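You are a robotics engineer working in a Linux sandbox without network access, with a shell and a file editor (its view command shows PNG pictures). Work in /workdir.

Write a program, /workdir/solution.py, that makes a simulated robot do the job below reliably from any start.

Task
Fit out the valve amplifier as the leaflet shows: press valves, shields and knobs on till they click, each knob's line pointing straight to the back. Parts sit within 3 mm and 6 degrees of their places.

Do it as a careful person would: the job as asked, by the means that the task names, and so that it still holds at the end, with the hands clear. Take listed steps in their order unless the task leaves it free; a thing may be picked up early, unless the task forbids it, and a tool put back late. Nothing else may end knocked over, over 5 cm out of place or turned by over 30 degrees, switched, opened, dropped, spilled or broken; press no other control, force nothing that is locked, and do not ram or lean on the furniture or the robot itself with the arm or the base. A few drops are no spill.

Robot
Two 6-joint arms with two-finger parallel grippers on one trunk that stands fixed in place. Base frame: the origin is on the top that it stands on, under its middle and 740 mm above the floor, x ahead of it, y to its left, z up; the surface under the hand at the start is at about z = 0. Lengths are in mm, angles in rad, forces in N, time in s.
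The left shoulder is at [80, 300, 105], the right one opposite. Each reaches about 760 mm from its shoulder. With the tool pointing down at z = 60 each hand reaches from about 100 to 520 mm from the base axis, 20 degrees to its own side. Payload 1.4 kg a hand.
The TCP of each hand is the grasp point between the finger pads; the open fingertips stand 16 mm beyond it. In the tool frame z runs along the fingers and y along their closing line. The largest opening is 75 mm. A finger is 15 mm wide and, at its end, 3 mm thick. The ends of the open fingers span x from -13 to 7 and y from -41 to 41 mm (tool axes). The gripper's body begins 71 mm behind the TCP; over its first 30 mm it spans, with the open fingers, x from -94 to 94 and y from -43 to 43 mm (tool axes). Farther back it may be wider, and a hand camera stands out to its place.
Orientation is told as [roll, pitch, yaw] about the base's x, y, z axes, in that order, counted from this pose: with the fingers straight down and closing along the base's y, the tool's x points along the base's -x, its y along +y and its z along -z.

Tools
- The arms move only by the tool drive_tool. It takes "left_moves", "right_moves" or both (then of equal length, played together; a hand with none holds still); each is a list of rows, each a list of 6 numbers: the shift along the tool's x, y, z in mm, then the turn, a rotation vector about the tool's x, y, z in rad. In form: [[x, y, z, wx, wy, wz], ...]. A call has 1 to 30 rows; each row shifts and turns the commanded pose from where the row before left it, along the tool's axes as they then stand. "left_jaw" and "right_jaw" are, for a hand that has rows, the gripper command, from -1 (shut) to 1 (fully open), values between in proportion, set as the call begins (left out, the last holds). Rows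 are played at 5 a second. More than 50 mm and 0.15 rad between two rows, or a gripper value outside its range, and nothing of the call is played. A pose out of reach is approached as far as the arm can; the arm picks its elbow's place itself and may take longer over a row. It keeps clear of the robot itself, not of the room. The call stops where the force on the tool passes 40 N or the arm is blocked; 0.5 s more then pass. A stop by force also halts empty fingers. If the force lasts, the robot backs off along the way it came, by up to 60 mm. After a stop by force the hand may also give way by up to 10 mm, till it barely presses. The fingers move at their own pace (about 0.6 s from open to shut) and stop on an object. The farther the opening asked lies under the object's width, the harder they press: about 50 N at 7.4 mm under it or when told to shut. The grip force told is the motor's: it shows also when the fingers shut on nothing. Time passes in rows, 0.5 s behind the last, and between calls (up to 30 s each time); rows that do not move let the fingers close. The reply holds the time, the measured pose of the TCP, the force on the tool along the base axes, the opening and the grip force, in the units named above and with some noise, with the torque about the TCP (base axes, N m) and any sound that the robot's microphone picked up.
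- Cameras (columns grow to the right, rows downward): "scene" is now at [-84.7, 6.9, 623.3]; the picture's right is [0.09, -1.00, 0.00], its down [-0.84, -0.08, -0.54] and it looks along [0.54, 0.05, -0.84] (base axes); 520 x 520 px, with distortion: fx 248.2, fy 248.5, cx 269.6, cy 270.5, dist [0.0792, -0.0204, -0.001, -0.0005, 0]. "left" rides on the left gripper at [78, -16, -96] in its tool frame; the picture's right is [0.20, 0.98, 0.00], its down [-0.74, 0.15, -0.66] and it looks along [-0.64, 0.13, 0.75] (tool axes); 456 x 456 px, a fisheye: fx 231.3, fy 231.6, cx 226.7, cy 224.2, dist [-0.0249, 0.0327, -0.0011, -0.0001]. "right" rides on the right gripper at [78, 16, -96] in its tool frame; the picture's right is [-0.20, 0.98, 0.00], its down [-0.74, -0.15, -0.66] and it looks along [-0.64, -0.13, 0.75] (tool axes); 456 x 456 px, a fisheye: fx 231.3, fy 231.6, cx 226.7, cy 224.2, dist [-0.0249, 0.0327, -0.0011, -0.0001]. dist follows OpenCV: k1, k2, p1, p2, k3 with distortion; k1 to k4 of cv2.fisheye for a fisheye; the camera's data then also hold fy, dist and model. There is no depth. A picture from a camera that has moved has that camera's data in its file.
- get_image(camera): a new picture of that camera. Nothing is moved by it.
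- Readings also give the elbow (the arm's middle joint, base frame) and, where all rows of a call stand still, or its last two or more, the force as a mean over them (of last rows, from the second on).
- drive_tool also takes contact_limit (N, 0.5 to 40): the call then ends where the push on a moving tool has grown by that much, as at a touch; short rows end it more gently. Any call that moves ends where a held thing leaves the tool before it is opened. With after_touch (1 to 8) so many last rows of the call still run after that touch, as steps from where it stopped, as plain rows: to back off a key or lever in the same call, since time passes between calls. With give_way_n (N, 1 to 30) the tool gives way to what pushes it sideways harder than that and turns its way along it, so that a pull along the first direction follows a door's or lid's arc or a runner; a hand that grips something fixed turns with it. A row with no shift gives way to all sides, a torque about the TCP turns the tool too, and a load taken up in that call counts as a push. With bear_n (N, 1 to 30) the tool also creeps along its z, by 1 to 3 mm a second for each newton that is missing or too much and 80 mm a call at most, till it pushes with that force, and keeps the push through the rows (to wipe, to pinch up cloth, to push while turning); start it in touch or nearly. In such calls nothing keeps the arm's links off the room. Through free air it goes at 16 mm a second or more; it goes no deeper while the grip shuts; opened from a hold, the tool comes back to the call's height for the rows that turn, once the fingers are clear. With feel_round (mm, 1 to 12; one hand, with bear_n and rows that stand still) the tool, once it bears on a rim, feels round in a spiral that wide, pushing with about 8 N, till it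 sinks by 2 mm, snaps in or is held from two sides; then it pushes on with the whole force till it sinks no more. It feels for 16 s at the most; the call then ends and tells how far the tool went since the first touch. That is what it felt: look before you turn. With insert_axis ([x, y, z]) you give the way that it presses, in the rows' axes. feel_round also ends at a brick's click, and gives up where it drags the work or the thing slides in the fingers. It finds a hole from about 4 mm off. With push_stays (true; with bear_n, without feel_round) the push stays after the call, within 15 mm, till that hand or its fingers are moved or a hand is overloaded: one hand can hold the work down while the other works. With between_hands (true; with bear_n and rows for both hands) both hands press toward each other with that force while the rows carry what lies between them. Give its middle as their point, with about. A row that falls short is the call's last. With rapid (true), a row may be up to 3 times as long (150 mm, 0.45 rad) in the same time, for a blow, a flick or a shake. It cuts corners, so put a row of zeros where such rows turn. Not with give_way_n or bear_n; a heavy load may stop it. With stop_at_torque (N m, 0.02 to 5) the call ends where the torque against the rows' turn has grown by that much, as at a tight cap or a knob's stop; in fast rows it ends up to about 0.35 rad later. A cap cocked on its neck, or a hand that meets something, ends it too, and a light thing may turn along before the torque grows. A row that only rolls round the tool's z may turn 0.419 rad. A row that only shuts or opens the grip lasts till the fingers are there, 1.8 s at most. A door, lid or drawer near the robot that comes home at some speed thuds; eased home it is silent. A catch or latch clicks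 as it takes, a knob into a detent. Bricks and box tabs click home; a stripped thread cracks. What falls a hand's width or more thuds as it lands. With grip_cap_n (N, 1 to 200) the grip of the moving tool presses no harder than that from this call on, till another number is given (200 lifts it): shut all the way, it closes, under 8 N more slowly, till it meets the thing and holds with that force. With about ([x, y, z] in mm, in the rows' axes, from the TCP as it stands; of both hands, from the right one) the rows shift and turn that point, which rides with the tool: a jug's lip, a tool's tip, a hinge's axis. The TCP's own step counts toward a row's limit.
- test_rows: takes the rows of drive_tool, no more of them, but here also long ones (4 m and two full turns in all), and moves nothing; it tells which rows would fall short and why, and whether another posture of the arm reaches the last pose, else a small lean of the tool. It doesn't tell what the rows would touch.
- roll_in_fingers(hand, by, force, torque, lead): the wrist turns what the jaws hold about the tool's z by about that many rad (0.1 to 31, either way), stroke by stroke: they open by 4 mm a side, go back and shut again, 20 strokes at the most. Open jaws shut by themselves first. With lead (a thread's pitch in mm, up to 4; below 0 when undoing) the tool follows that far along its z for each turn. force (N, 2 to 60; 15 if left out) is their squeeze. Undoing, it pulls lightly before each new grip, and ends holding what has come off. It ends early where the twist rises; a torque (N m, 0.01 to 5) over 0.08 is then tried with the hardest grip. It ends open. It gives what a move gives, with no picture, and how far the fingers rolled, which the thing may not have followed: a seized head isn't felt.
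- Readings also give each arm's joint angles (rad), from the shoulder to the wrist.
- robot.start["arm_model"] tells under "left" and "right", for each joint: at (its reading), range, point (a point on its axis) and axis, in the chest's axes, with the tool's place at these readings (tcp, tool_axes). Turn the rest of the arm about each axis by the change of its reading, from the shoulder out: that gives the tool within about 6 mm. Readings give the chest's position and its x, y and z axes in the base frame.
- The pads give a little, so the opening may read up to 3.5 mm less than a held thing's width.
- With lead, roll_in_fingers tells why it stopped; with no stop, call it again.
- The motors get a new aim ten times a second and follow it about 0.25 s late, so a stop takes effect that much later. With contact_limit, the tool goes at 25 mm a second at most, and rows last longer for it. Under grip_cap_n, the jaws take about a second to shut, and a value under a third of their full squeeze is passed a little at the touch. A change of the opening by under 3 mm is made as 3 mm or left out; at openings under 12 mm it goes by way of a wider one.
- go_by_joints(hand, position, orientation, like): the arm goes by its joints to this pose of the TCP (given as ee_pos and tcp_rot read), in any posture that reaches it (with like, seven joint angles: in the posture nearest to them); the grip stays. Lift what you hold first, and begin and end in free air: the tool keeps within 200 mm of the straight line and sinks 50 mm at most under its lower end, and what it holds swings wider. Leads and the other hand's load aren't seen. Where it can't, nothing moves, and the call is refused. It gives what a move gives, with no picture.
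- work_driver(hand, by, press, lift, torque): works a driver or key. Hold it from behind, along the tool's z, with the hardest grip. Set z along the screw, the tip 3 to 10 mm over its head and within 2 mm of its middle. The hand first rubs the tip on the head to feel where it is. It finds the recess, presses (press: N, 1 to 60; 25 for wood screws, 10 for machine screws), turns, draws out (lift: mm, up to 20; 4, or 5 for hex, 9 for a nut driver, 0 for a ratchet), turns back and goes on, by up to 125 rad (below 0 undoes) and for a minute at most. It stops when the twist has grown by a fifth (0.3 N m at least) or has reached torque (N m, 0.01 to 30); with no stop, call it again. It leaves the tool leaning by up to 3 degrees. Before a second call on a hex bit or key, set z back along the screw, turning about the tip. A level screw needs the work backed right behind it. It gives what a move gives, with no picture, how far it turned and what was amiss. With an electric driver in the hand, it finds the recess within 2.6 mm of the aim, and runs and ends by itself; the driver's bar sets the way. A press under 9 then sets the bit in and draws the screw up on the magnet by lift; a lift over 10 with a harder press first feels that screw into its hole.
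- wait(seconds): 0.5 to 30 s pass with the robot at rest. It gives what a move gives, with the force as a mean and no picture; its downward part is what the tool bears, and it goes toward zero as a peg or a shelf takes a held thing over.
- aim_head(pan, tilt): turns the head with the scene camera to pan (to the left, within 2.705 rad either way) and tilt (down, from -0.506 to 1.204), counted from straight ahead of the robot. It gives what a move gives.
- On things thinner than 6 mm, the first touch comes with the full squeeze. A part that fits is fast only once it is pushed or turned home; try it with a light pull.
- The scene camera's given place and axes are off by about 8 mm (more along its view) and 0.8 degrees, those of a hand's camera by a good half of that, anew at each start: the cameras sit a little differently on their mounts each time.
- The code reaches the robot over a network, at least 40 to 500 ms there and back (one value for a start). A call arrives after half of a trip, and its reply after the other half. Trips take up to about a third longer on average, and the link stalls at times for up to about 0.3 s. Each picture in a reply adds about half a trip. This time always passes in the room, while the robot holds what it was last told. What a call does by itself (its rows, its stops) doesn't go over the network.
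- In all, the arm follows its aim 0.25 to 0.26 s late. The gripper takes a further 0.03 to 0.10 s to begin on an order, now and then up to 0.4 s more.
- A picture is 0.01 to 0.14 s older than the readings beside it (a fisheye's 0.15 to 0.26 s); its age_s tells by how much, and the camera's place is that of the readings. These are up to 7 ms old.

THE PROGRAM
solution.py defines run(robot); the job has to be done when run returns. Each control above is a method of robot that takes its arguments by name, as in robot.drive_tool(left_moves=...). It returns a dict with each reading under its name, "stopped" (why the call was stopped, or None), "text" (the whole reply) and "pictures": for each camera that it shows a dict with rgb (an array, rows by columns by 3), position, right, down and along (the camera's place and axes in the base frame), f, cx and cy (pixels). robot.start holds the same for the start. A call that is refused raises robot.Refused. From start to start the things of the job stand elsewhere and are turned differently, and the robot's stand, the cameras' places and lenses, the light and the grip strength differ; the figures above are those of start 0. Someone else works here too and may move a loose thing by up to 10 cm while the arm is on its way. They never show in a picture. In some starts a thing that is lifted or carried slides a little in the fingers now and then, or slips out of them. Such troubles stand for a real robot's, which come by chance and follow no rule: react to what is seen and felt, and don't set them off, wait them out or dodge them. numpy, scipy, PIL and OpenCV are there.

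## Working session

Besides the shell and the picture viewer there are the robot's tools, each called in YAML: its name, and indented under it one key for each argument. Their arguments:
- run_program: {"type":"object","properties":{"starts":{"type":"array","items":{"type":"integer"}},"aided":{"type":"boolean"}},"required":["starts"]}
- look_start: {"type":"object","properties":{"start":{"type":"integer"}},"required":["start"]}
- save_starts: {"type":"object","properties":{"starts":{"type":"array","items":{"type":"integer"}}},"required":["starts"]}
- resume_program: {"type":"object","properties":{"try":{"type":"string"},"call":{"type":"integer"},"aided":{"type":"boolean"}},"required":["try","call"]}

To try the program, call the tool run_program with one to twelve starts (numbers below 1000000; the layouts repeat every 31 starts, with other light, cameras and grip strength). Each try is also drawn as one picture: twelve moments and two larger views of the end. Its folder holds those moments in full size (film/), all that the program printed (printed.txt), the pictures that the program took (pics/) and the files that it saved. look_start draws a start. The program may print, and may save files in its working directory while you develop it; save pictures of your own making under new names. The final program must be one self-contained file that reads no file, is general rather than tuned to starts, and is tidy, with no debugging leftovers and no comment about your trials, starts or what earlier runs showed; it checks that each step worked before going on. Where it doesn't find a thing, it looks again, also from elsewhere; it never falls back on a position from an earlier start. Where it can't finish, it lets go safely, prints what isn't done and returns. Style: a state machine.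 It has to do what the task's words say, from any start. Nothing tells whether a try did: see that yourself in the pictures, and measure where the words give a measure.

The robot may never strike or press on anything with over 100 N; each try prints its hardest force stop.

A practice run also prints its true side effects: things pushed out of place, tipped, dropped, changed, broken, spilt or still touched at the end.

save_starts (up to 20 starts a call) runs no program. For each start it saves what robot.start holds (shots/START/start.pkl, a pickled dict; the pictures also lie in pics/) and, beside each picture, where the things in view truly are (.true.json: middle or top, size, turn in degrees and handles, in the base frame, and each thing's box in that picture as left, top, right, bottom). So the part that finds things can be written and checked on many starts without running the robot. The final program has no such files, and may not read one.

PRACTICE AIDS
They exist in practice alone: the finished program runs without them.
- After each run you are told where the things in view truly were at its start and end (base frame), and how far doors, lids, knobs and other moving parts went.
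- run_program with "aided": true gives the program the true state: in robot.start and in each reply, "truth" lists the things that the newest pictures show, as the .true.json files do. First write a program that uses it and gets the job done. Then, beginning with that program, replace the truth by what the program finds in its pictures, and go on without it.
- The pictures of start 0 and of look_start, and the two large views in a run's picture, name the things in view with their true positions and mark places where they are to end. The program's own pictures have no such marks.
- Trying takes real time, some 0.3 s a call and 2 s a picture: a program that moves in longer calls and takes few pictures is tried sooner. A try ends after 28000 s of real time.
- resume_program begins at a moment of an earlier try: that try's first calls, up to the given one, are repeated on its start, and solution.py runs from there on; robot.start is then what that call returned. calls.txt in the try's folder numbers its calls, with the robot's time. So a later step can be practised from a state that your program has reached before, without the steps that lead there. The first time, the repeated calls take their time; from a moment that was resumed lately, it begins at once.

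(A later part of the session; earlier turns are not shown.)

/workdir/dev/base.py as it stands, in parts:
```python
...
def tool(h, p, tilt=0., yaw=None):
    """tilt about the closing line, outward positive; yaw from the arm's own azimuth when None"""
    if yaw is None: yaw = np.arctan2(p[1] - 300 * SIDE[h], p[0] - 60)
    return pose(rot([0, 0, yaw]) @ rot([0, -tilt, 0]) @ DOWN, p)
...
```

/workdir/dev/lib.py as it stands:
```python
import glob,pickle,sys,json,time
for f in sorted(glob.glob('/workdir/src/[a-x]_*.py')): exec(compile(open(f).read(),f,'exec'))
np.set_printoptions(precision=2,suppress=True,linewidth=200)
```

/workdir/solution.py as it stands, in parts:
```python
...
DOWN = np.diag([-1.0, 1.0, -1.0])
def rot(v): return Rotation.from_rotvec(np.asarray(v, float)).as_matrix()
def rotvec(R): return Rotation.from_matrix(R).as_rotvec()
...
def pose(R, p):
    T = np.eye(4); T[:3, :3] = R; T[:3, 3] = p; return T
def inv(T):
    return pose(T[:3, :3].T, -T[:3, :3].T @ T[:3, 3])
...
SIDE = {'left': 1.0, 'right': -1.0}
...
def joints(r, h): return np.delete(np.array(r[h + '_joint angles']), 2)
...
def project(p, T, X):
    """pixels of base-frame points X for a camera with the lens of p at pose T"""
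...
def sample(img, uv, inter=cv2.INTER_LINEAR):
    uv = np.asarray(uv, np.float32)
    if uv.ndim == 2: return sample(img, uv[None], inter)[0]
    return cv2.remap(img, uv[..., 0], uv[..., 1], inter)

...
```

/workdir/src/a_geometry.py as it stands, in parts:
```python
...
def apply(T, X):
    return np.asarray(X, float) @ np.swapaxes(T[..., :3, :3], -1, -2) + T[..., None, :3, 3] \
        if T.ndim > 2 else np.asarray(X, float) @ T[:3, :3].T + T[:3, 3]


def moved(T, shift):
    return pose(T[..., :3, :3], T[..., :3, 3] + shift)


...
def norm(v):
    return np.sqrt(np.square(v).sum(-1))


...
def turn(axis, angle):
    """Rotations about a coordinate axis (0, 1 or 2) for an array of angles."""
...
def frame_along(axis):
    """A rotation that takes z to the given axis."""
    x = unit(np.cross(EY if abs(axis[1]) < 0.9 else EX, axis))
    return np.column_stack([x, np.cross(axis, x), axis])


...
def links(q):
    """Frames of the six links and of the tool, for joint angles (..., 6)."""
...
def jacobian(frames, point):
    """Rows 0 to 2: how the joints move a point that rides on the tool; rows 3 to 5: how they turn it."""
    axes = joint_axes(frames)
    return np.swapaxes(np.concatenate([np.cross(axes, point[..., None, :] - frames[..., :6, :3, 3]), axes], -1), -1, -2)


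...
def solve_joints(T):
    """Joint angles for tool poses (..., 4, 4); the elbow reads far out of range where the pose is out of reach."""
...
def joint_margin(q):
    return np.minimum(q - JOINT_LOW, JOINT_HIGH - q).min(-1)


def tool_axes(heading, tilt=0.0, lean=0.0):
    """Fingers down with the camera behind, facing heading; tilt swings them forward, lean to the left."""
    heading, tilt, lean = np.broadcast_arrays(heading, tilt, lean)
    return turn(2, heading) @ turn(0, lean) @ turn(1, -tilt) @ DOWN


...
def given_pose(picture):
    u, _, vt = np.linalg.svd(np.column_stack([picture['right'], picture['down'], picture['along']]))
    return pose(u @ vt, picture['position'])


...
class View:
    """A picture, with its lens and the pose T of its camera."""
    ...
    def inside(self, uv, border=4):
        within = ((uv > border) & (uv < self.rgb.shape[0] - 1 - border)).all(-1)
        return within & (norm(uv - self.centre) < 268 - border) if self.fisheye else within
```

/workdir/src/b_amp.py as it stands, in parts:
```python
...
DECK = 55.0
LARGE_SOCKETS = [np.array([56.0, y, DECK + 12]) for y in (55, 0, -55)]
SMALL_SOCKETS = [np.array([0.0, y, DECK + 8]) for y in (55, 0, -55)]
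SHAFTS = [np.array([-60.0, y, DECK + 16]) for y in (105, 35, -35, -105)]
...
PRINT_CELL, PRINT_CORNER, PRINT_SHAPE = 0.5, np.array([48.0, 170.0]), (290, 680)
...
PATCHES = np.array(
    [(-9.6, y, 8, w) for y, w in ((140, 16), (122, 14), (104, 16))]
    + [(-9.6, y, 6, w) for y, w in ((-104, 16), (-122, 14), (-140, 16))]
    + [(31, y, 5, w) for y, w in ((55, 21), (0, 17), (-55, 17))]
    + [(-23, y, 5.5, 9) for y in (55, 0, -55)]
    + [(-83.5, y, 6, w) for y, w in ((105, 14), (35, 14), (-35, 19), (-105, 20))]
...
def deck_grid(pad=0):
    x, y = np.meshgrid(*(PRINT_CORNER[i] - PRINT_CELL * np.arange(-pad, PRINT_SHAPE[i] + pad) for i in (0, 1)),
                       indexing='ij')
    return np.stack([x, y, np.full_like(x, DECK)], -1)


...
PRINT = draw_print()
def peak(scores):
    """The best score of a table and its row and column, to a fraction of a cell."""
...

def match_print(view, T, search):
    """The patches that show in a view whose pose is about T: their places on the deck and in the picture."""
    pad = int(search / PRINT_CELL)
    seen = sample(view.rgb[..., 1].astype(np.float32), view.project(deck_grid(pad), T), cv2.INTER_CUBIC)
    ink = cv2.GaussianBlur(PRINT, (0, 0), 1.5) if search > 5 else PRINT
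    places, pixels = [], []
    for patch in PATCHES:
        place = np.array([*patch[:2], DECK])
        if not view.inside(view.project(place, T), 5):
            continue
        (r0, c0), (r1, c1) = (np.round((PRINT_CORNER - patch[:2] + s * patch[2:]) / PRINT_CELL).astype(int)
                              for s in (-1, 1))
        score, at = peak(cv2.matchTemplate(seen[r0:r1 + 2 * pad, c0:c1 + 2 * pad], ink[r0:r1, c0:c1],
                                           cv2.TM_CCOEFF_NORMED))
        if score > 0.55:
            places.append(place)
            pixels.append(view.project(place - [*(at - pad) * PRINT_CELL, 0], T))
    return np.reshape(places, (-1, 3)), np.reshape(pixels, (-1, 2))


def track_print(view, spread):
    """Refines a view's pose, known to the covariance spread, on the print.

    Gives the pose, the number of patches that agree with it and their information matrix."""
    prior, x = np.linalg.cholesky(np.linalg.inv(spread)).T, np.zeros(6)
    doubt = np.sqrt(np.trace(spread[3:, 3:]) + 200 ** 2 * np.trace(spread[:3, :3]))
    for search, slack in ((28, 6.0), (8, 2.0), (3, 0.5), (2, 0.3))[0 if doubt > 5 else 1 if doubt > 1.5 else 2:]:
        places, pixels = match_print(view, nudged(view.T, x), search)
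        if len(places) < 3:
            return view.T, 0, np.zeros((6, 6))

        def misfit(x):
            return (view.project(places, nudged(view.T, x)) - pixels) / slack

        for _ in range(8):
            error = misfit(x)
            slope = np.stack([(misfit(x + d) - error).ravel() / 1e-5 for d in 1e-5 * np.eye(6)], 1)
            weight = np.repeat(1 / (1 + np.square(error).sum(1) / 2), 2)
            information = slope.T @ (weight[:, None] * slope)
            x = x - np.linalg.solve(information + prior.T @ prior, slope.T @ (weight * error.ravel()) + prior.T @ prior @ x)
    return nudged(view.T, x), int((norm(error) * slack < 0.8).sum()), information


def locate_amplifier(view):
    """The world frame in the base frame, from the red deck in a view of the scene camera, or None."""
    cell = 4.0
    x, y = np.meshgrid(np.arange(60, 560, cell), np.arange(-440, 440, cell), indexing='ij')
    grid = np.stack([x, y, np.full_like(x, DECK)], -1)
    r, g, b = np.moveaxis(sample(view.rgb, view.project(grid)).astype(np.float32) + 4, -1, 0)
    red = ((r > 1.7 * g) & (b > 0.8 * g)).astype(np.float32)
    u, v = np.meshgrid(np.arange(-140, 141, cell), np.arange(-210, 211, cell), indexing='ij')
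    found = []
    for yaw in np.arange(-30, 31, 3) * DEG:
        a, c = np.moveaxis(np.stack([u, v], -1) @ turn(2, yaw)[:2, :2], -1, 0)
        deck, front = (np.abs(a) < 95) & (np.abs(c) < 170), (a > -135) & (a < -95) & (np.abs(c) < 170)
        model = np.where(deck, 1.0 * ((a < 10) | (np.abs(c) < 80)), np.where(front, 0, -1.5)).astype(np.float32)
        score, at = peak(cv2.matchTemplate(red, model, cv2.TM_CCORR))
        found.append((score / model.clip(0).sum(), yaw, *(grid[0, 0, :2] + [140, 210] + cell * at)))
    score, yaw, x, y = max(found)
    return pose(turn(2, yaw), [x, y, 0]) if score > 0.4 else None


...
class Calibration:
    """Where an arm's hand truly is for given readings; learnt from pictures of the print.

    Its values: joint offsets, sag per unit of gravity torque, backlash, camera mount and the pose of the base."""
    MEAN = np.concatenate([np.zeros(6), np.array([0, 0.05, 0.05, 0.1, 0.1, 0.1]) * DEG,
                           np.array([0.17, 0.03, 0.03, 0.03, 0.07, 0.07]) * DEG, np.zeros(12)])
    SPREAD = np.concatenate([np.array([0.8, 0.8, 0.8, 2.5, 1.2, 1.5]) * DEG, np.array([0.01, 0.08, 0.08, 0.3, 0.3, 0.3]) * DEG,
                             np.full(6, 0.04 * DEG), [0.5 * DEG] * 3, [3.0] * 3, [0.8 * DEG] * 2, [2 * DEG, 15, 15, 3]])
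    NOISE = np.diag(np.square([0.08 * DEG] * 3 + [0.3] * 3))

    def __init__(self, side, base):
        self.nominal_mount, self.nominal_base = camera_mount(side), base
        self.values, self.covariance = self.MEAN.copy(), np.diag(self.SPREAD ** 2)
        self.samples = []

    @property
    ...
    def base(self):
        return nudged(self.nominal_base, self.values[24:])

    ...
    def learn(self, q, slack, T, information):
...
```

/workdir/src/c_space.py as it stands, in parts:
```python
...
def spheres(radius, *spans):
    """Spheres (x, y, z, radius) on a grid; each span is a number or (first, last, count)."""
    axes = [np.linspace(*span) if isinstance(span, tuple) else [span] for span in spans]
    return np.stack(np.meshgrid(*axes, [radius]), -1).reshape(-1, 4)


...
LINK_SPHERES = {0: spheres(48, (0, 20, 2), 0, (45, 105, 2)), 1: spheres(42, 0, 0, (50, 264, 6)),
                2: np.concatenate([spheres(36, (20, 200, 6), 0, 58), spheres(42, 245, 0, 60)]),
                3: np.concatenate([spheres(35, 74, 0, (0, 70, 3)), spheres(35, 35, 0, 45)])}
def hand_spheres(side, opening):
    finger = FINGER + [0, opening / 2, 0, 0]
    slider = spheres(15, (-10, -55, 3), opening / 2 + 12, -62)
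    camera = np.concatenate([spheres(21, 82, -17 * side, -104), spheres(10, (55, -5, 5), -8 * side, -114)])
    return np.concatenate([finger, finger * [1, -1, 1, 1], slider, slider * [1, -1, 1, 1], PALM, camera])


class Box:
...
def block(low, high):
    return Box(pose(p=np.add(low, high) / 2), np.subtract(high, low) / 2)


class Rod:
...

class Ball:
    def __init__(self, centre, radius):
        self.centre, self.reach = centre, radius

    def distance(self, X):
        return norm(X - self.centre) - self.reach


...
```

```bash
cd /workdir && python3 - <<'E'
s=open('src/c_space.py').read()
s=s[:s.index("class Ball:")]+'''class Cluster:
    def __init__(self, balls):
        self.points, self.radii, self.centre = balls[:, :3], balls[:, 3], balls[:, :3].mean(0)
        self.reach = (norm(self.points - self.centre) + self.radii).max()

    def distance(self, X):
        square = np.square(X).sum(1)[:, None] - 2 * X @ self.points.T + np.square(self.points).sum(1)
        return (np.sqrt(square.clip(0)) - self.radii).min(1)


def gaps(X, radii, obstacles, far=30.0):
    """How far each of the spheres with centres X (..., 3) stays from the obstacles and the table, up to far."""
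    flat, radii = X.reshape(-1, 3), np.broadcast_to(radii, X.shape[:-1]).ravel()
    gap, square = np.minimum(flat[:, 2] - radii, far), np.square(flat).sum(1)
    low, high = flat.min(0), flat.max(0)
    for obstacle in obstacles:
        c = obstacle.centre
        if norm(c - c.clip(low, high)) < obstacle.reach + far + 50:
            near = np.flatnonzero(square - 2 * flat @ c + c @ c < np.square(far + radii + obstacle.reach))
            gap[near] = np.minimum(gap[near], obstacle.distance(flat[near]) - radii[near])
    return gap.reshape(X.shape[:-1])


# What the hand must stay clear of on its own arm, by link; None is the frame of the base.
OWN_BODY = {None: [block([-60, -96, -10], [37, 96, 55])],
            0: [Rod([-10, 0, 0], [-10, 0, 120], 55)],
            1: [Rod([0, -26, 0], [0, 26, 0], 44), Rod([0, 0, 0], [0, 0, 264], 33)]}
AMPLIFIER = [block([-97, -171, 0], [96, 171, DECK]), block([-110, -171, 10], [-90, 171, 45]),
             block([13, 88, DECK], [87, 160, 113]), block([13, -160, DECK], [87, -88, 113]),
             *(Rod(p * [1, 1, 0], p, r) for r, places in ((17.5, LARGE_SOCKETS), (12.5, SMALL_SOCKETS), (6, SHAFTS))
               for p in places)]
LEAFLET = Box(pose(turn(1, 19 * DEG), [266, 0, 130]), [6, 210, 146])


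class Space:
    """The room for one arm, with its present opening and load, among a list of obstacles."""

    def __init__(self, arm, obstacles, opening=None, load=None):
        self.arm, self.obstacles = arm, obstacles
        self.hand = hand_spheres(arm.side, arm.opening if opening is None else opening)
        if load is not None:
            self.hand = np.concatenate([self.hand, load])

    def gaps(self, q):
        """The gaps of the hand's spheres, and the least room that is left otherwise, for joint angles (n, 6)."""
        frames = self.arm.cal.frames(q)
        hand, wrist = apply(frames[:, 6], self.hand[:, :3]), apply(frames[:, 3], LINK_SPHERES[3][:, :3])
        room = np.where(joint_margin(q) > 0.04, 30.0, -30.0)
        for link in (1, 2, 3):
            balls = LINK_SPHERES[link]
            room = np.minimum(room, gaps(apply(frames[:, link], balls[:, :3]), balls[:, 3], self.obstacles).min(1))
        outer = self.hand[:, 3] > 3.2
        X, radii = np.concatenate([hand[:, outer], wrist], 1), np.concatenate([self.hand[outer, 3], LINK_SPHERES[3][:, 3]])
        for link, solids in OWN_BODY.items():
            local = apply(inv(self.arm.cal.base if link is None else frames[:, link]), X)
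            for solid in solids:
                room = np.minimum(room, 4 * ((solid.distance(local) - radii).min(1) - 5))
        return gaps(hand, self.hand[:, 3], self.obstacles), room

    def clearance(self, q):
        hand, room = self.gaps(q)
        return np.minimum(hand.min(1), room)

    def route(self, start, goal, rng, margin=14.0):
        """Joint angles from start to goal with straight, clear ways between them, or None."""
        ends = np.array([start, goal])
        at_ends = self.clearance(ends)

        def free(q):
            wanted = (at_ends - 0.5 + 0.08 * travel(q[:, None] - ends)).min(1).clip(max=margin)
            return self.clearance(q) > wanted

        def open_way(a, b):
            q = np.linspace(a, b, int(travel(b - a) / 14) + 2)
            return free(q[len(q) // 8::4]).all() and free(q).all()

        if open_way(start, goal):
            return [start, goal]
        trees = [[start]], [[goal]]
        for attempt in range(400):
            spread = min(0.25 + attempt / 100, 1.0) * np.array([0.5, 0.6, 0.6, 1, 0.7, 0.7])
            side = attempt % 2
            centre = trees[side][rng.integers(len(trees[side]))][-1] if attempt % 6 > 3 else \\
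                start + rng.uniform(-0.1, 1.1) * (goal - start)
            choices = centre + spread * (rng.normal(size=(6, 6)) - [0, 0.5, 0.5, 0, 0, 0])
            for q in choices[free(choices)][:1]:
                nearest = [min(tree, key=lambda way: travel(way[-1] - q)) for tree in trees]
                linked = [open_way(way[-1], q) for way in nearest]
                if all(linked):
                    return shortened(nearest[0] + [q] + nearest[1][::-1], open_way, rng)
                for tree, way, reached in zip(trees, nearest, linked):
                    if reached:
                        tree.append(way + [q])
        return None


def travel(dq):
    """About how far the hand moves, in mm, for a change of the joint angles."""
    return norm(dq * [400, 400, 400, 250, 180, 130])


def shortened(way, open_way, rng):
    for _ in range(12):
        if len(way) < 3:
            break
        i, j = np.sort(rng.choice(len(way) - 1, 2, replace=False))
        a, b = (way[k] + rng.choice([end, rng.random()]) * (way[k + 1] - way[k]) for k, end in ((i, 0), (j, 1)))
        if open_way(a, b):
            way = way[:i + 1] + [a, b] + way[j + 1:]
            way = way[:1] + [q for before, q in zip(way, way[1:]) if travel(q - before) > 1e-6]
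    return way
'''
open('src/c_space.py','w').write(s)

s=open('src/b_amp.py').read()
s=s.replace('''def match_print(view, T, search):
    """The patches that show in a view whose pose is about T: their places on the deck and in the picture."""
    pad = int(search / PRINT_CELL)
    seen = sample(view.rgb[..., 1].astype(np.float32), view.project(deck_grid(pad), T), cv2.INTER_CUBIC)
    ink = cv2.GaussianBlur(PRINT, (0, 0), 1.5) if search > 5 else PRINT
    places, pixels = [], []
    for patch in PATCHES:
        place = np.array([*patch[:2], DECK])
        if not view.inside(view.project(place, T), 5):
            continue
        (r0, c0), (r1, c1) = (np.round((PRINT_CORNER - patch[:2] + s * patch[2:]) / PRINT_CELL).astype(int)
                              for s in (-1, 1))
        score, at = peak(cv2.matchTemplate(seen[r0:r1 + 2 * pad, c0:c1 + 2 * pad], ink[r0:r1, c0:c1],
                                           cv2.TM_CCOEFF_NORMED))
        if score > 0.55:
            places.append(place)
            pixels.append(view.project(place - [*(at - pad) * PRINT_CELL, 0], T))
    return np.reshape(places, (-1, 3)), np.reshape(pixels, (-1, 2))
''','''def patch_scores(view, T, search):
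    """For each patch in a view whose pose is about T: its place, and how well it fits at each shift up to search."""
    pad = int(search / PRINT_CELL)
    seen = sample(view.rgb[..., 1].astype(np.float32), view.project(deck_grid(pad), T), cv2.INTER_CUBIC)
    ink = cv2.GaussianBlur(PRINT, (0, 0), 1.5) if search > 5 else PRINT
    for patch in PATCHES:
        place = np.array([*patch[:2], DECK])
        if view.inside(view.project(place, T), 5):
            (r0, c0), (r1, c1) = (np.round((PRINT_CORNER - patch[:2] + s * patch[2:]) / PRINT_CELL).astype(int)
                                  for s in (-1, 1))
            yield place, cv2.matchTemplate(seen[r0:r1 + 2 * pad, c0:c1 + 2 * pad], ink[r0:r1, c0:c1], cv2.TM_CCOEFF_NORMED)


def match_print(view, T, search):
    """The places on the deck and in the picture of the patches that are found."""
    places, pixels = [], []
    for place, scores in patch_scores(view, T, search):
        score, at = peak(scores)
        if score > 0.55:
            places.append(place)
            pixels.append(view.project(place - [*(at * PRINT_CELL - search), 0], T))
    return np.reshape(places, (-1, 3)), np.reshape(pixels, (-1, 2))


def print_shift(view, search=60):
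    """The shift of a roughly known camera that most patches agree on."""
    votes = np.zeros((int(2 * search / PRINT_CELL) + 1,) * 2, np.float32)
    for _, scores in patch_scores(view, view.T, search):
        votes += cv2.dilate((scores - 0.45).clip(0), np.ones((17, 17)))
    return np.array([*(peak(cv2.GaussianBlur(votes, (0, 0), 4))[1] * PRINT_CELL - search), 0])
''')
s=s.replace('''    for search, slack in ((28, 6.0), (8, 2.0), (3, 0.5), (2, 0.3))[0 if doubt > 5 else 1 if doubt > 1.5 else 2:]:
''','''    if doubt > 5:
        x[3:] = print_shift(view) @ view.T[:3, :3]
    for search, slack in ((14, 4.0), (7, 1.5), (3, 0.5), (2, 0.3))[0 if doubt > 5 else 1 if doubt > 1.5 else 2:]:
''')
s=s.replace('''np.array([0, 0.05, 0.05, 0.1, 0.1, 0.1]) * DEG''','''np.array([0, 0.04, 0.04, 0.24, 0.6, 0.16]) * DEG''').replace('''np.array([0.01, 0.08, 0.08, 0.3, 0.3, 0.3]) * DEG,
                             np.full(6, 0.04 * DEG)''','''np.array([0.01, 0.03, 0.04, 0.1, 0.15, 0.1]) * DEG,
                             np.full(6, 0.02 * DEG)''')
s=s.replace('''    red = ((r > 1.7 * g) & (b > 0.8 * g)).astype(np.float32)
''','''    redness = np.log(r * b / g ** 2)
    red = ((redness > 0.5 * np.percentile(redness, 95)) & (r > 1.3 * g)).astype(np.float32)
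''')
open('src/b_amp.py','w').write(s)
E
cat > src/d_arm.py <<'E'


# ---------------------------------------------------------------- the arms

class Setback(Exception):
    """A step did not work; the state machine looks again and tries anew."""


class Arm:
    """One arm: its readings, its command, and moves that make up for the friction in its joints."""
    FRICTION = np.array([5, 14, 17, 15, 11, 11]) * 1e-3

    def __init__(self, robot, name, world):
        self.robot, self.name, self.side = robot, name, SIDE[name]
        self.root = pose(p=[60, 300 * self.side, 0])
        self.cal = Calibration(self.side, inv(world) @ self.root)
        self.slack, self.q = np.zeros(6), self.joints_in(robot.start)
        self.note(robot.start)
        self.command = self.q
        read = self.root @ links(self.q)[6] @ self.cal.nominal_mount
        given = given_pose(robot.start['pictures'][name])
        self.camera_bias = read[:3, :3] @ given[:3, :3].T, read[:3, 3] - given[:3, 3]
        self.correction = np.eye(4)

    def joints_in(self, reply):
        R = Rotation.from_euler('xyz', reply[self.name + '_tcp_rot']).as_matrix() @ DOWN
        return solve_joints(inv(self.root) @ pose(R, reply[self.name + '_ee_pos']))

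    def pass_through(self, q):
        self.slack, self.q = (self.slack + (q - self.q) / Calibration.MEAN[12:18]).clip(-1, 1), q

    def note(self, reply):
        self.reply = reply
        self.pass_through(self.joints_in(reply))
        self.opening = reply[self.name + '_width']
        self.force = np.array(reply.get(self.name + '_mean force', reply[self.name + '_ft_force']))

    @property
    def T(self):
        return self.correction @ self.cal.frames(self.q, self.slack)[6]

    def readings_for(self, T, slack=0.0):
        return self.cal.readings_for(inv(self.correction) @ T, slack)

    def look(self):
        """A picture of the hand's camera; where the print shows, it corrects the pose and the calibration."""
        picture = self.robot.get_image(camera=self.name)['pictures'][self.name]
        given, (R, p) = given_pose(picture), self.camera_bias
        camera = pose(R @ given[:3, :3], given[:3, 3] + p)
        self.pass_through(solve_joints(inv(self.root) @ camera @ inv(self.cal.nominal_mount)))
        T, slope = self.cal.camera(self.q, self.slack)
        view = View(picture, T)
        tracked, view.patches, information = track_print(view, slope @ self.cal.covariance @ slope.T + self.cal.NOISE)
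        if view.patches >= 8:
            self.cal.learn(self.q, self.slack, tracked, information)
        if view.patches >= 5:
            view.T = tracked
            self.correction = tracked @ inv(self.cal.camera(self.q, self.slack)[0])
        view.arm, view.opening, view.tool = self, self.opening, view.T @ inv(self.cal.mount)
        return view

    def rows(self, commands):
        poses = links(np.array([self.command, *commands]))[:, 6]
        return [[*map(float, step[:3, 3]), *map(float, rotvec(step[:3, :3]))] for step in inv(poses[:-1]) @ poses[1:]]

    def play(self, commands, still=0, opening=None, **options):
        """Plays joint commands as rows; gives the reason if the call was stopped."""
        options[self.name + '_moves'] = self.rows(commands) + [[0.0] * 6] * still
        if opening is not None:
            options[self.name + '_jaw'] = float(np.clip(opening / 37.5 - 1, -1, 1))
        reply = self.robot.drive_tool(**options)
        short = 'out of reach' in reply['text']
        if not (reply['stopped'] or short):
            for q in commands[:-1]:
                self.slack = (self.slack + (q - self.command) / Calibration.MEAN[12:18]).clip(-1, 1)
                self.q, self.command = self.q + q - self.command, q
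        self.note(reply)
        self.command = self.q if reply['stopped'] or short else [self.command, *commands][-1]
        return reply['stopped'] or (short and 'out of reach') or None

    def commands_along(self, way, pace):
        """Commands at most pace mm apart that take the joints along a way, each leading by its friction."""
        way, steps = [self.q, *way[1:]], []
        for a, b in zip(way, way[1:]):
            turning = norm((b - a)[[0, 4, 5]]) + abs((b - a)[1:4].sum())
            count = int(max(travel(b - a) / pace, turning / 0.09)) + 1
            steps += list(np.linspace(a, b, count + 1)[1:])
        lead, commands = self.command - self.q, []
        for a, b in zip([self.q] + steps, steps):
            lead = np.where(b > a, np.minimum(lead + 8 * (b - a), np.maximum(lead, self.FRICTION)),
                            np.maximum(lead + 8 * (b - a), np.minimum(lead, -self.FRICTION)))
            commands.append(b + (lead := lead.clip(-2 * self.FRICTION, 2 * self.FRICTION)))
        return self.within_row_limits(commands)

    def within_row_limits(self, commands):
        steps = []
        for a, b, row in zip([self.command] + commands, commands, np.array(self.rows(commands))):
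            steps += list(np.linspace(a, b, int(max(norm(row[:3]) / 45, norm(row[3:]) / 0.135)) + 2)[1:])
        return steps

    def can_follow(self, way):
        commands = self.commands_along(way, 30)
        picked = commands[::-1][::len(commands) // 30 + 1][::-1]
        return 'short' not in self.robot.test_rows(**{self.name + '_moves': self.rows(picked)})['text']

    def follow(self, way, pace=30, still=1, **options):
        commands = self.commands_along(way, pace)
        if travel(way[-1] - self.q) > 150:
            self.correction = np.eye(4)
        for first in range(0, len(commands), 28):
            last = first + 28 >= len(commands)
            stopped = self.play(commands[first:first + 28], still * last, **options)
            if stopped:
                raise Setback(f'the {self.name} arm was stopped: {stopped}')

    def line(self, T, start=None):
        """Joint angles along the straight line of the tool to T."""
        start = self.T if start is None else start
        shift, spin = T[:3, 3] - start[:3, 3], rotvec(T[:3, :3] @ start[:3, :3].T)
        fractions = np.linspace(0, 1, int(max(norm(shift) / 8, norm(spin) / 0.06)) + 2)
        poses = np.array([pose(rot(f * spin) @ start[:3, :3], start[:3, 3] + f * shift) for f in fractions])
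        q = self.readings_for(poses)
        return list(self.readings_for(poses, np.sign(q[-1] - q[-2])))

    def settle(self, T, point=(0, 0, 0), within=0.4, tries=6):
        """Small moves till the given point of the tool is where the pose T has it; gives what is left, in mm."""
        for attempt in range(tries + 1):
            now = self.T
            miss = apply(T, point) - apply(now, point)
            twist = rotvec(T[:3, :3] @ now[:3, :3].T)
            if attempt == tries or norm(miss) < within and norm(twist) < 1.0 * DEG:
                return norm(miss)
            step = self.least_step(miss, twist, apply(now, point))
            lead, direction = self.command - self.q, np.sign(step)
            slack = self.cal.values[12:18] * (direction - self.slack) * np.abs(direction)
            wanted = direction * np.maximum(direction * lead, 0.6 * self.FRICTION)
            command = self.q + step + slack + np.where(step == 0, lead, wanted)
            if self.play(self.within_row_limits([command]), still=1):
                raise Setback(f'the {self.name} arm was stopped on a small move')

    def least_step(self, miss, twist, point):
        """A joint step that mends the miss, using the joints that need not turn back where they suffice."""
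        slope = jacobian(self.cal.frames(self.q, self.slack), point) * np.repeat([1, 15], 3)[:, None]
        wanted, lead = np.concatenate([miss, 15 * twist]), (self.command - self.q) / self.FRICTION
        options = []
        for used in np.ndindex(*[2] * 6):
            used = slope * used
            step = np.linalg.solve(used.T @ used + 10 * np.eye(6), used.T @ wanted)
            doubt = np.abs(np.sign(step)) * (0.04 + 0.1 * (1 - np.sign(step) * lead).clip(0, 2)) * self.FRICTION * norm(slope.T)
            options.append((np.square(slope @ step - wanted).sum() + 0.3 * np.square(doubt).sum(), list(step)))
        return np.array(min(options)[1])

    def grip(self, opening, force=200):
        return self.play([], still=1, opening=opening, grip_cap_n=force)

    def solids(self):
        frames, hand = self.cal.frames(self.q), hand_spheres(self.side, self.opening)
        groups = [(frames[link], balls) for link, balls in LINK_SPHERES.items()] + [(frames[6], hand)]
        return [Cluster(np.column_stack([apply(T, balls[:, :3]), balls[:, 3]])) for T, balls in groups]
E
cat > build.py <<'E'
import glob,sys
parts=[open(f).read() for f in sorted(glob.glob('/workdir/src/[a-x]_*.py'))]
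for f in sys.argv[1:]: parts.append(open(f).read())
open('/workdir/solution.py','w').write(''.join(parts))
compile(''.join(parts),'solution.py','exec')
E
python3 dev/t_cal.py | cut -c1-1500 | grep -v '^\[\|^ \['; python3 - <<'E'
import pickle
st=pickle.load(open('/workdir/runs/008_start3/log.pkl','rb'))
for e in st:
    if e.get('truth'):
        for t in e['truth']:
            if 'valve' not in t['name'] or 'chassis' in t['name'] or 'board' in t['name']: print(t)
        break
E
```

```text
0 (array([288.82,  51.05]), 3) | 1 (array([280.04,  41.52]), 0) | 2 (array([ 240.57, -103.64]), 0) | 3 (array([276.68,  43.4 ]), 0) | 4 (array([304.14, -45.09]), 3) | 5 (array([308.  , -62.36]), -6) | 6 (array([272.44, -47.61]), 0) | 7 (array([280.28, -44.68]), 0) | 8 (array([260.61, -50.82]), 0) | 9 (array([ 233.21, -108.06]), 0) | 10 (array([279.64, -46.43]), -3) | 11 (array([271.48,  64.36]), 0) | 12 (array([279.51,  55.35]), 0) | 13 (array([275.65,  52.86]), 0) | 14 (array([284.15, -45.49]), 0) | 15 (array([295.92,  -2.9 ]), 0) | 16 (array([275.19,   5.69]), 0) | 17 (array([273.21, -41.4 ]), 0) | 18 (array([281.25, -61.04]), 0) | 19 (array([275.19, -42.75]), 0) | 20 (array([284.68,  59.08]), 3) | 21 (array([284.69,  60.14]), 3) | 22 (array([275.26,  57.9 ]), 3) | 23 (array([279.12, -62.8 ]), -3) | 24 (array([267.66,  60.56]), 3) | 25 (array([275.33,  45.93]), -3) | 26 (array([249.14, -97.55]), 3) | 27 (array([287.87, -51.4 ]), -3) | 28 (array([291.83,  63.96]), 3) | 29 (array([281.4 , -46.03]), -3) | 30 (array([280.4 , -60.19]), 3) | 
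008_start3 left 5.375861406326294
off [-0.02  0.27 -0.16 -0.18  0.48 -0.53] flex [0.   0.05 0.06 0.3  0.72 0.16] back [0.18 0.05 0.03 0.04 0.07 0.08] mount [0.03 0.14 0.22] [-2.12  2.12 -3.95] base [ 0.09 -1.16 -0.1 ] [ 3.24 -0.88 -1.38]
008_start3 right 5.0974507331848145
off [-0.02  0.53 -0.32 -2.97  0.4   0.88] flex [0.   0.04 0.05 0.26 0.64 0.17] back [0.16 0.02 0.03 0.03 0.06 0.07] mount [0.14 0.11 0.15] [ 1.08 -0.23  1.56] base [-0.11 -1.06 -0.13] [-10.89  -1.14   1.52]
008_start8 left 4.333934307098389
off [ 0.    0.3  -0.07 -3.9  -0.12 -2.93] flex [0.   0.04 0.07 0.16 0.78 0.17] back [0.17 0.01 0.02 0.03 0.06 0.08] mount [ 0.25  0.42 -0.11] [ 0.51 -0.64  1.56] base [ 0.08 -1.12  0.03] [-14.3    4.35   0.94]
008_start8 right 4.444962978363037
off [ 0.05  0.03 -0.2  -0.93 -1.45 -2.06] flex [0.   0.04 0.03 0.26 0.67 0.16] back [0.16 0.05 0.02 0.03 0.07 0.07] mount [ 0.07  0.57 -0.04] [ 2.77 -2.26 -2.49] base [ 0.02 -0.56  0.31] [-2.8   3.45  0.5 ]
008_start15 left 4.334233045578003
off [ 0.02  0.52 -0.06  0.36 -0.06 -1.95] flex [0.   0.04 0.04 0.27 0.72 0.17] back [0.16 0.04 0.02 0.03 0.07 0.08] mount [-0.21  0.12  0.01] [-2.57  4.85 -3.88] base [ 0.21 -1.45  0.13] [ 2.64  0.69 -1.76]
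008_start15 right 4.226614952087402
off [-0.02  0.33  0.02 -3.77  0.3  -1.05] flex [0.   0.04 0.04 0.28 0.64 0.17] back [0.16 0.03 0.02 0.03 0.07 0.07] mount [-0.17  0.15  0.11] [-1.65  0.4   0.18] base [-0.04 -1.02 -0.13] [-13.57   0.24   1.14]
{'name': 'control knob', 'centre': [240.0, -218.0, 18.0], 'size': [27.0, 27.0, 18.0], 'yaw': 153.0, 'tilt': 0, 'foot_top_z': [9.0, 27.0]}
{'name': 'control knob', 'centre': [308.0, -253.0, 18.0], 'size': [27.0, 27.0, 18.0], 'yaw': 154.0, 'tilt': 0, 'foot_top_z': [9.0, 27.0]}
{'name': 'control knob', 'centre': [255.0, -268.0, 18.0], 'size': [27.0, 27.0, 18.0], 'yaw': -90.0, 'tilt': 0, 'foot_top_z': [9.0, 27.0]}
{'name': 'control knob', 'centre': [255.0, -314.0, 18.0], 'size': [27.0, 27.0, 18.0], 'yaw': -90.0, 'tilt': 0, 'foot_top_z': [9.0, 27.0]}
{'name': 'valve board', 'centre': [285.0, 345.0, 11.0], 'size': [190.0, 160.0, 21.0], 'yaw': -90.0, 'tilt': 0, 'foot_top_z': [0.0, 21.0]}
{'name': 'red patch lead', 'centre': [329.0, -385.0, 3.0], 'corners': [[408.0, -405.0, 7.0], [408.0, -365.0, 7.0], [267.0, -368.0, 2.0], [267.0, -402.0, 2.0]], 'top_z': 7.0}
{'name': 'knob board', 'centre': [285.0, -245.0, 5.0], 'size': [190.0, 160.0, 9.0], 'yaw': -90.0, 'tilt': 0, 'foot_top_z': [0.0, 9.0]}
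{'name': 'red patch plug', 'centre': [444.0, -365.0, 7.0], 'size': [14.0, 14.0, 72.0], 'yaw': -90.0, 'tilt': 90, 'foot_top_z': [0.0, 14.0]}
```

```bash
cd /workdir && cat > dev/x_common.py <<'E'


import pickle, time
np.set_printoptions(precision=2, suppress=True, linewidth=200)
KIND = {'small preamp valve': (10.5, 58), 'power valve': (16, 85), 'rectifier valve': (19, 89), 'valve shield': (14, 62), 'control knob': (13.5, 18)}
class Lab:
    def __init__(s, robot):
        s.robot = robot; s.rng = np.random.default_rng(0); s.log = []
        p = robot.start['pictures']['scene']
        s.world = locate_amplifier(View(p, given_pose(p)))
        s.arms = {h: Arm(robot, h, s.world) for h in SIDE}
        s.amp = np.round((s.world[:3, 3] - [35, 0, 0]) / 50) * 50 + [35, 0, 0]
        s.things = []
        s.truth(robot.start['truth'])
        s.fixed = AMPLIFIER + [LEAFLET, Rod(apply(inv(s.world), [-15, 0, 0]), apply(inv(s.world), [-85, 0, 620]), 45)]
        get = robot.get_image
        def spy(camera):
            r = get(camera=camera); s.last = r; return r
        robot.get_image = spy
    def truth(s, L):
        for t in L:
            if t['name'] in KIND or 'board' in t['name']:
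                c = np.array(t['centre']) - s.amp
                if not any(o['name'] == t['name'] and norm(o['c'] - c) < 12 for o in s.things): s.things.append(dict(t, c=c))
    def obstacles(s, arm, but=None):
        O = list(s.fixed)
        for t in s.things:
            if t is but: continue
            if 'board' in t['name']: O.append(block(t['c'] * [1, 1, 0] - [80, 95, 0], t['c'] * [1, 1, 0] + [80, 95, 9.5]))
            else:
                r, l = KIND[t['name']]
                O.append(Rod(t['c'] - l / 2 * EZ, t['c'] + l / 2 * EZ, r) if t['tilt'] < 10 else Rod(t['c'] - r * EZ, t['c'] + r * EZ, max(r, l / 2)))
        return O + [o for a in s.arms.values() if a is not arm for o in a.solids()]
    def look(s, arm, tag=''):
        v = arm.look(); s.truth(s.last.get('truth', [])) if tag == 'cal' else None
        s.log.append(dict(pic=s.last['pictures'][arm.name], T=v.T, tool=v.tool, mount=arm.cal.mount, opening=arm.opening, cam=arm.name, tag=tag, truth=s.last.get('truth'), patches=v.patches, q=arm.q))
        return v
    def go(s, arm, q, load=None, but=None, **kw):
        for k in range(4):
            way = Space(arm, s.obstacles(arm, but), load=load).route(arm.q, q, s.rng)
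            if way is None: print('NO ROUTE'); continue
            if arm.can_follow(way):
                arm.follow(way, **kw); return True
            print('REFUSED')
        return False
    def views(s, arm, target, n=300, near=(150, 240), look=None, up=(0.55, 1.0)):
        r = s.rng; el = np.arcsin(r.uniform(*up, n)); az = r.uniform(-np.pi, np.pi, n) if look is None else look + r.uniform(-.4, .4, n)
        d = np.stack([np.cos(el) * np.cos(az), np.cos(el) * np.sin(az), np.sin(el)], -1)
        eye = target + d * r.uniform(*near, n)[:, None]
        T = np.array([pose(frame_along(-k) @ turn(2, r.uniform(-np.pi, np.pi)) @ rot([-r.uniform(.15, .5), r.uniform(-.25, .25), 0]), e) for k, e in zip(d, eye)]) @ inv(arm.cal.mount)
        q = arm.readings_for(T); q = q[joint_margin(q) > .08]
        return q[Space(arm, s.obstacles(arm)).clearance(q) > 25] if len(q) else q
    def calibrate(s, arm, n=12):
        Q = s.views(arm, np.array([-25, 0, DECK]), 2500, near=(190, 260)); print(len(Q), 'views'); done = [arm.q]
        for k in range(n):
            score = norm(Q[:, None] - np.array(done)).min(1) - .15 * norm(Q - arm.q) if k else -norm(Q - arm.q)
            q = Q[score.argmax()]; done.append(q)
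            if s.go(arm, q, still=3):
                T = arm.T; v = s.look(arm, 'cal'); print('cal', v.patches, norm(v.tool[:3, 3] - T[:3, 3]).round(2), end='; ')
        v = arm.cal.values; print('\noff', v[:6] / DEG, 'mount', v[18:21] / DEG, v[21:24], 'base', v[24:27] / DEG)
    def park(s, arm):
        s.go(arm, solve_joints(pose(tool_axes(.3 * arm.side, .4), [230, 70 * arm.side, 220])))
    def say(s, arm, tag, ref=None):
        r = arm.reply; T = arm.T
        extra = [l for l in r['text'].split('\n') if not l.startswith(('left_', 'right_', 'time', 'chest', 'head', 'left joints', 'right joints'))]
        print(tag, 'p', T[:3, 3] if ref is None else T[:3, 3] - ref[:3, 3], '' if ref is None else rotvec(T[:3, :3] @ ref[:3, :3].T) / DEG, 'F', arm.force, 'lead', ((arm.command - arm.q) * 1e3).round(), 'w', arm.opening, r[arm.name + '_gripper_force'], r['stopped'] or '', extra)
        s.log.append(dict(tag=tag, r={k: v for k, v in r.items()}, q=arm.q, cmd=arm.command, T=T, arm=arm.name))
    def plan(s, arm, t, foot_at, hs, tilts, depth=0., lift=30):
        r, l = KIND[t['name']]; foot = t['c'] - l / 2 * EZ
        sp = Space(arm, s.obstacles(arm, t), opening=2 * r + 16)
        psi = np.arange(-180, 180, 10) * DEG; best = None
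        for h in hs:
            for phi in tilts:
                G = pose(tool_axes(psi, phi * DEG), h * EZ) @ pose(p=[3, 0, -depth]); out = []
                for f in (foot, foot_at):
                    T = moved(G, f); Ts = np.array([T, moved(T, lift * EZ), T @ pose(p=[0, 0, -(l - h) - 25])])
                    q = arm.readings_for(Ts); ok = joint_margin(q).min(0) > .07
                    c = np.full(len(psi), -99.)
                    if ok.any(): c[ok] = sp.clearance(q[:, ok].reshape(-1, 6)).reshape(3, -1).min(0).clip(max=10) - 2 * norm(q[0, ok, 4:])
                    out.append((c.max(), T[c.argmax()]))
                score = min(out[0][0], out[1][0]) - abs(phi - 10) * .05
                if best is None or score > best[0]: best = (score, h, phi, out[0][1], out[1][1])
        print('PLAN', t['name'], best[:3])
        return best[1:]
    def save(s): pickle.dump(s.log, open('log.pkl', 'wb'))
E
cat > dev/x1.py <<'E'
def transfer(L, arm, t, seat, hs, lift, mode, grip=20, offset=(0, 0, 0), depth=0., yaw=None):
    other = [a for a in L.arms.values() if a is not arm][0]
    r, l = KIND[t['name']]
    h, phi, G, P = L.plan(arm, t, seat, hs, (0, 10, 20, 30, 40), depth, lift)
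    foot = inv(G) @ pose(p=t['c'] - l / 2 * EZ)
    pre = G @ pose(p=[0, 0, -(l - h) - 25])
    L.go(arm, arm.readings_for(pre), opening=2 * r + 16, still=3); L.look(arm, 'pre')
    arm.follow(arm.line(G), pace=12); L.say(arm, 'at', G); print(arm.settle(G)); L.say(arm, 'settled', G)
    L.look(arm, 'open'); arm.grip(0, grip); L.say(arm, 'grip', G); L.look(arm, 'gripped')
    arm.follow(arm.line(moved(G, 30 * EZ)), pace=8); L.say(arm, 'lifted', G)
    load = np.column_stack([apply(foot, spheres(r, 0, 0, (.6 * r, l - .6 * r, 5))[:, :3]), [r] * 5])
    P = moved(P, offset); hover = moved(P, lift * EZ)
    L.go(arm, arm.readings_for(moved(hover, 15 * EZ)), load=load, but=t); L.things = [o for o in L.things if o is not t]
    arm.follow(arm.line(hover), pace=8, still=3); L.say(arm, 'hover', hover); L.look(arm, 'hover0'); L.say(arm, 'seen', hover)
    print(arm.settle(hover, foot[:3, 3])); L.say(arm, 'settled', hover); L.look(arm, 'hover'); L.say(arm, 'seen', hover)
    d = arm.T[:3, 1] * np.sign((other.cal.base[:3, 3] - seat) @ arm.T[:3, 1])
    Q = L.views(other, seat + 25 * EZ, 4000, near=(130, 200), look=np.arctan2(d[1], d[0]), up=(.3, .7)); print(len(Q), 'side views')
    side = len(Q) and L.go(other, Q[travel(Q - other.q).argmin()], still=3)
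    if side: L.look(other, 'side')
    for z in np.r_[np.arange(lift - 6, 5, -6), 4, 2, 0]:
        arm.follow(arm.line(moved(P, z * EZ)), pace=4); L.say(arm, f'down {z}', P)
    L.look(arm, 'down')
    if side: L.look(other, 'side down')
    if mode == 'plain':
        q0 = arm.command; step = arm.readings_for(moved(P, -3 * EZ)) - arm.readings_for(P)
        for k in range(14):
            st = arm.play([arm.command + step], still=2); L.say(arm, f'push {k}', P)
            if st or 'click' in arm.reply['text']: break
        arm.play(list(np.linspace(arm.command, arm.q, 4)[1:]), still=1); L.say(arm, 'relaxed', P)
    else:
        for f in (8, 14, 20, 26):
            arm.play([], still=8, bear_n=f, insert_axis=[float(x) for x in -arm.T[2, :3]]); L.say(arm, f'bear {f}', P)
            if 'click' in arm.reply['text']: break
        arm.command = arm.q
    L.look(arm, 'pressed')
    if side: L.look(other, 'side pressed')
    print([(x['centre'] - L.amp, x['tilt'], x['yaw']) for x in L.last['truth'] if x['name'] == t['name'] and norm((x['centre'] - L.amp - seat)[:2]) < 20])
    arm.grip(2 * r + 16); L.say(arm, 'open', P)
    arm.follow(arm.line(arm.T @ pose(p=[0, 0, -(l - h) - 25])), pace=12); L.say(arm, 'back', P); L.look(arm, 'after')
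    L.things.append(dict(t, c=seat + l / 2 * EZ))
    if side: L.park(other)

def run(robot):
    L = Lab(robot); A, B = L.arms['left'], L.arms['right']
    try:
        L.park(A); L.park(B)
        for a in (A, B): L.calibrate(a); L.park(a); L.look(a, 'cal')
        of = lambda n: sorted([t for t in L.things if n in t['name'] and t['tilt'] == 0 and abs(t['c'][1]) > 180], key=lambda t: abs(t['c'][1]))
        transfer(L, A, of('rectifier')[0], LARGE_SOCKETS[0] - 11 * EZ, (60, 68), 22, 'plain')
        transfer(L, A, of('power')[0], LARGE_SOCKETS[2] - 11 * EZ, (60, 68), 22, 'bear', offset=(2, 0, 0))
        transfer(L, A, of('preamp')[0], SMALL_SOCKETS[2] - 7 * EZ, (40, 44), 18, 'plain')
        L.park(A)
        transfer(L, B, of('shield')[0], SMALL_SOCKETS[2] - 6 * EZ, (48, 52), 66, 'plain')
        transfer(L, B, of('knob')[0], SHAFTS[3] - 12 * EZ, (12,), 20, 'plain', depth=9)
    except Exception:
        import traceback; print(traceback.format_exc())
    L.save()
E
python3 build.py dev/x_common.py dev/x1.py
```

```text
(no output)
```

run_program:
  starts: [22]
  aided: true

```text
start 22: the program ran to its end; ended at 396 s after 203 calls; force stops 1, the hardest at 40 N; side effects: va chassis is still touched; picture: runs/009_start22/film.png
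truly, at the start (base frame, mm): small preamp valve middle [261.0, 403.0, 39.0], turned -93.0 degrees; small preamp valve middle [258.0, 341.0, 39.0], turned -93.0 degrees; small preamp valve middle [255.0, 279.0, 39.0], turned -93.0 degrees; valve shield middle [327.0, -183.0, 40.0], turned -90.0 degrees; valve shield middle [327.0, -245.0, 40.0], turned -90.0 degrees; valve shield middle [327.0, -307.0, 40.0], turned -90.0 degrees; power valve middle [328.0, 338.0, 53.0], turned -93.0 degrees; power valve middle [325.0, 276.0, 53.0], turned -93.0 degrees; rectifier valve middle [331.0, 400.0, 55.0], turned -93.0 degrees; control knob middle [255.0, -176.0, 18.0], turned -90.0 degrees; control knob middle [255.0, -222.0, 18.0], turned -90.0 degrees; control knob middle [195.0, -273.0, 14.0], turned -31.0 degrees; control knob middle [255.0, -314.0, 18.0], turned -90.0 degrees; red patch plug middle [444.0, -365.0, 7.0], turned -90.0 degrees; valve board middle [286.0, 340.0, 11.0], turned -93.0 degrees; red patch plug middle [444.0, -405.0, 7.0], turned -90.0 degrees
truly, at the end (base frame, mm): small preamp valve middle [261.0, 403.0, 39.0], turned -93.0 degrees; small preamp valve middle [258.0, 341.0, 39.0], turned -93.0 degrees; small preamp valve middle [255.0, 279.0, 39.0], turned -93.0 degrees; valve shield middle [327.0, -183.0, 40.0], turned -90.0 degrees; valve shield middle [327.0, -245.0, 40.0], turned -90.0 degrees; valve shield middle [327.0, -307.0, 40.0], turned -90.0 degrees; power valve middle [328.0, 338.0, 53.0], turned -93.0 degrees; power valve middle [421.0, -80.0, 15.0], turned -121.0 degrees; rectifier valve middle [456.0, 142.0, 20.0], turned 17.0 degrees; control knob middle [255.0, -176.0, 18.0], turned -90.0 degrees; control knob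 middle [255.0, -222.0, 18.0], turned -90.0 degrees; control knob middle [195.0, -273.0, 14.0], turned -31.0 degrees; control knob middle [255.0, -314.0, 18.0], turned -90.0 degrees; valve amplifier chassis middle [285.0, 50.0, 56.0], turned -90.0 degrees; red patch lead middle [329.0, -385.0, 3.0]; blue patch lead middle [329.0, -455.0, 3.0]
-2.21  1.38 -2.66] [-0.16 -0.72  0.16] F [ 6.8 -6.1  3.6] lead [ -0. -26.   0.  -2.   8.  -6.] w 27.6 16.4  []
1 side views
down 16 p [-0.27 -0.01 15.15] [-0.1   0.51 -0.04] F [-6.3  6.3 -4. ] lead [  8.  11. -16.  13.  -5.  11.] w 27.6 16.5  []
down 10 p [-2.45 -2.21  7.43] [ 0.52  0.38 -0.27] F [ 4.2 -3.6  3.6] lead [ -2. -26.  26. -23.  12.  -8.] w 27.6 17.2  []
down 4 p [-0.01  0.87  6.93] [-0.3   0.04  0.05] F [ 2.7 -4.8  6.4] lead [  8. -21.  30. -30.   3.  12.] w 27.6 17.0  []
down 2 p [-3.78 -2.03  2.85] [ 0.11  0.01 -0.4 ] F [ 4.  -2.8  9.3] lead [ -0.  15.  30. -34.  12.  -1.] w 27.6 17.2  []
down 0 p [-1.34  0.46  1.97] [-0.01  0.24 -0.09] F [ 0.6 -2.1  9. ] lead [  9.  17.  37. -40.   1.  12.] w 27.6 16.6  []
bear 8 p [-1.55 -0.28  3.46] [-0.29  0.16 -0.12] F [ 1.36 -2.77 10.31] lead [  9.  17.  35. -38.   1.  13.] w 27.6 17.1  []
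bear 14 p [-0.75 -1.88  1.31] [-1.23 -0.45 -0.19] F [ 1.7  -3.1  13.53] lead [ 9. 34.  1. -0.  6. 11.] w 27.8 16.6  []
bear 20 p [ 0.16 -4.99 -1.97] [-3.33 -1.65 -0.28] F [ 0.35 -1.82 16.74] lead [ 10.  69. -67.  74.  14.  14.] w 27.8 16.9  []
bear 26 p [ 0.39 -6.9  -8.8 ] [-4.73 -2.45 -0.39] F [-1.8  0.3 21. ] lead [  12.   95. -133.  143.   20.   15.] w 28.1 19.6  []
[(array([ 58., -61., 101.]), 9, -133.0)]
open p [-0.09 -7.39 -6.37] [-5.03 -2.49 -0.43] F [-0.31  0.17 -0.04] lead [0. 0. 0. 0. 0. 0.] w 47.8 0.1  ["left hand out of reach, approached as far as the arm can: row 1 (row 1: the arm can't take that pose from this posture; short by 0.0 mm and 0.105 rad)"]
back p [ -3.13  12.22 -32.85] [-4.66 -1.77 -0.62] F [-0.4 -0.5 -3. ] lead [ -11.   22. -336.  283.   -4.   -7.] w 47.8 0.1  []
PLAN small preamp valve (np.float64(6.950061636297285), 44, 40)
REFUSED
REFUSED
REFUSED
REFUSED
Traceback (most recent call last):
  File "solution.py", line 881, in run
    transfer(L, A, of('preamp')[0], SMALL_SOCKETS[2] - 7 * EZ, (40, 44), 18, 'plain')
    ~~~~~~~~^^^^^^^^^^^^^^^^^^^^^^^^^^^^^^^^^^^^^^^^^^^^^^^^^^^^^^^^^^^^^^^^^^^^^^^^^
  File "solution.py", line 838, in transfer
    arm.follow(arm.line(G), pace=12); L.say(arm, 'at', G); print(arm.settle(G)); L.say(arm, 'settled', G)
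    ~~~~~~~~~~^^^^^^^^^^^^^^^^^^^^^^
  File "solution.py", line 700, in follow
    raise Setback(f'the {self.name} arm was stopped: {stopped}')
<run_path>.Setback: the left arm was stopped: stopped in row 23 (left hand): the force on the tool passed its limit at 40 N (the readings are from after the stop); the commanded pose is now the measured one
```

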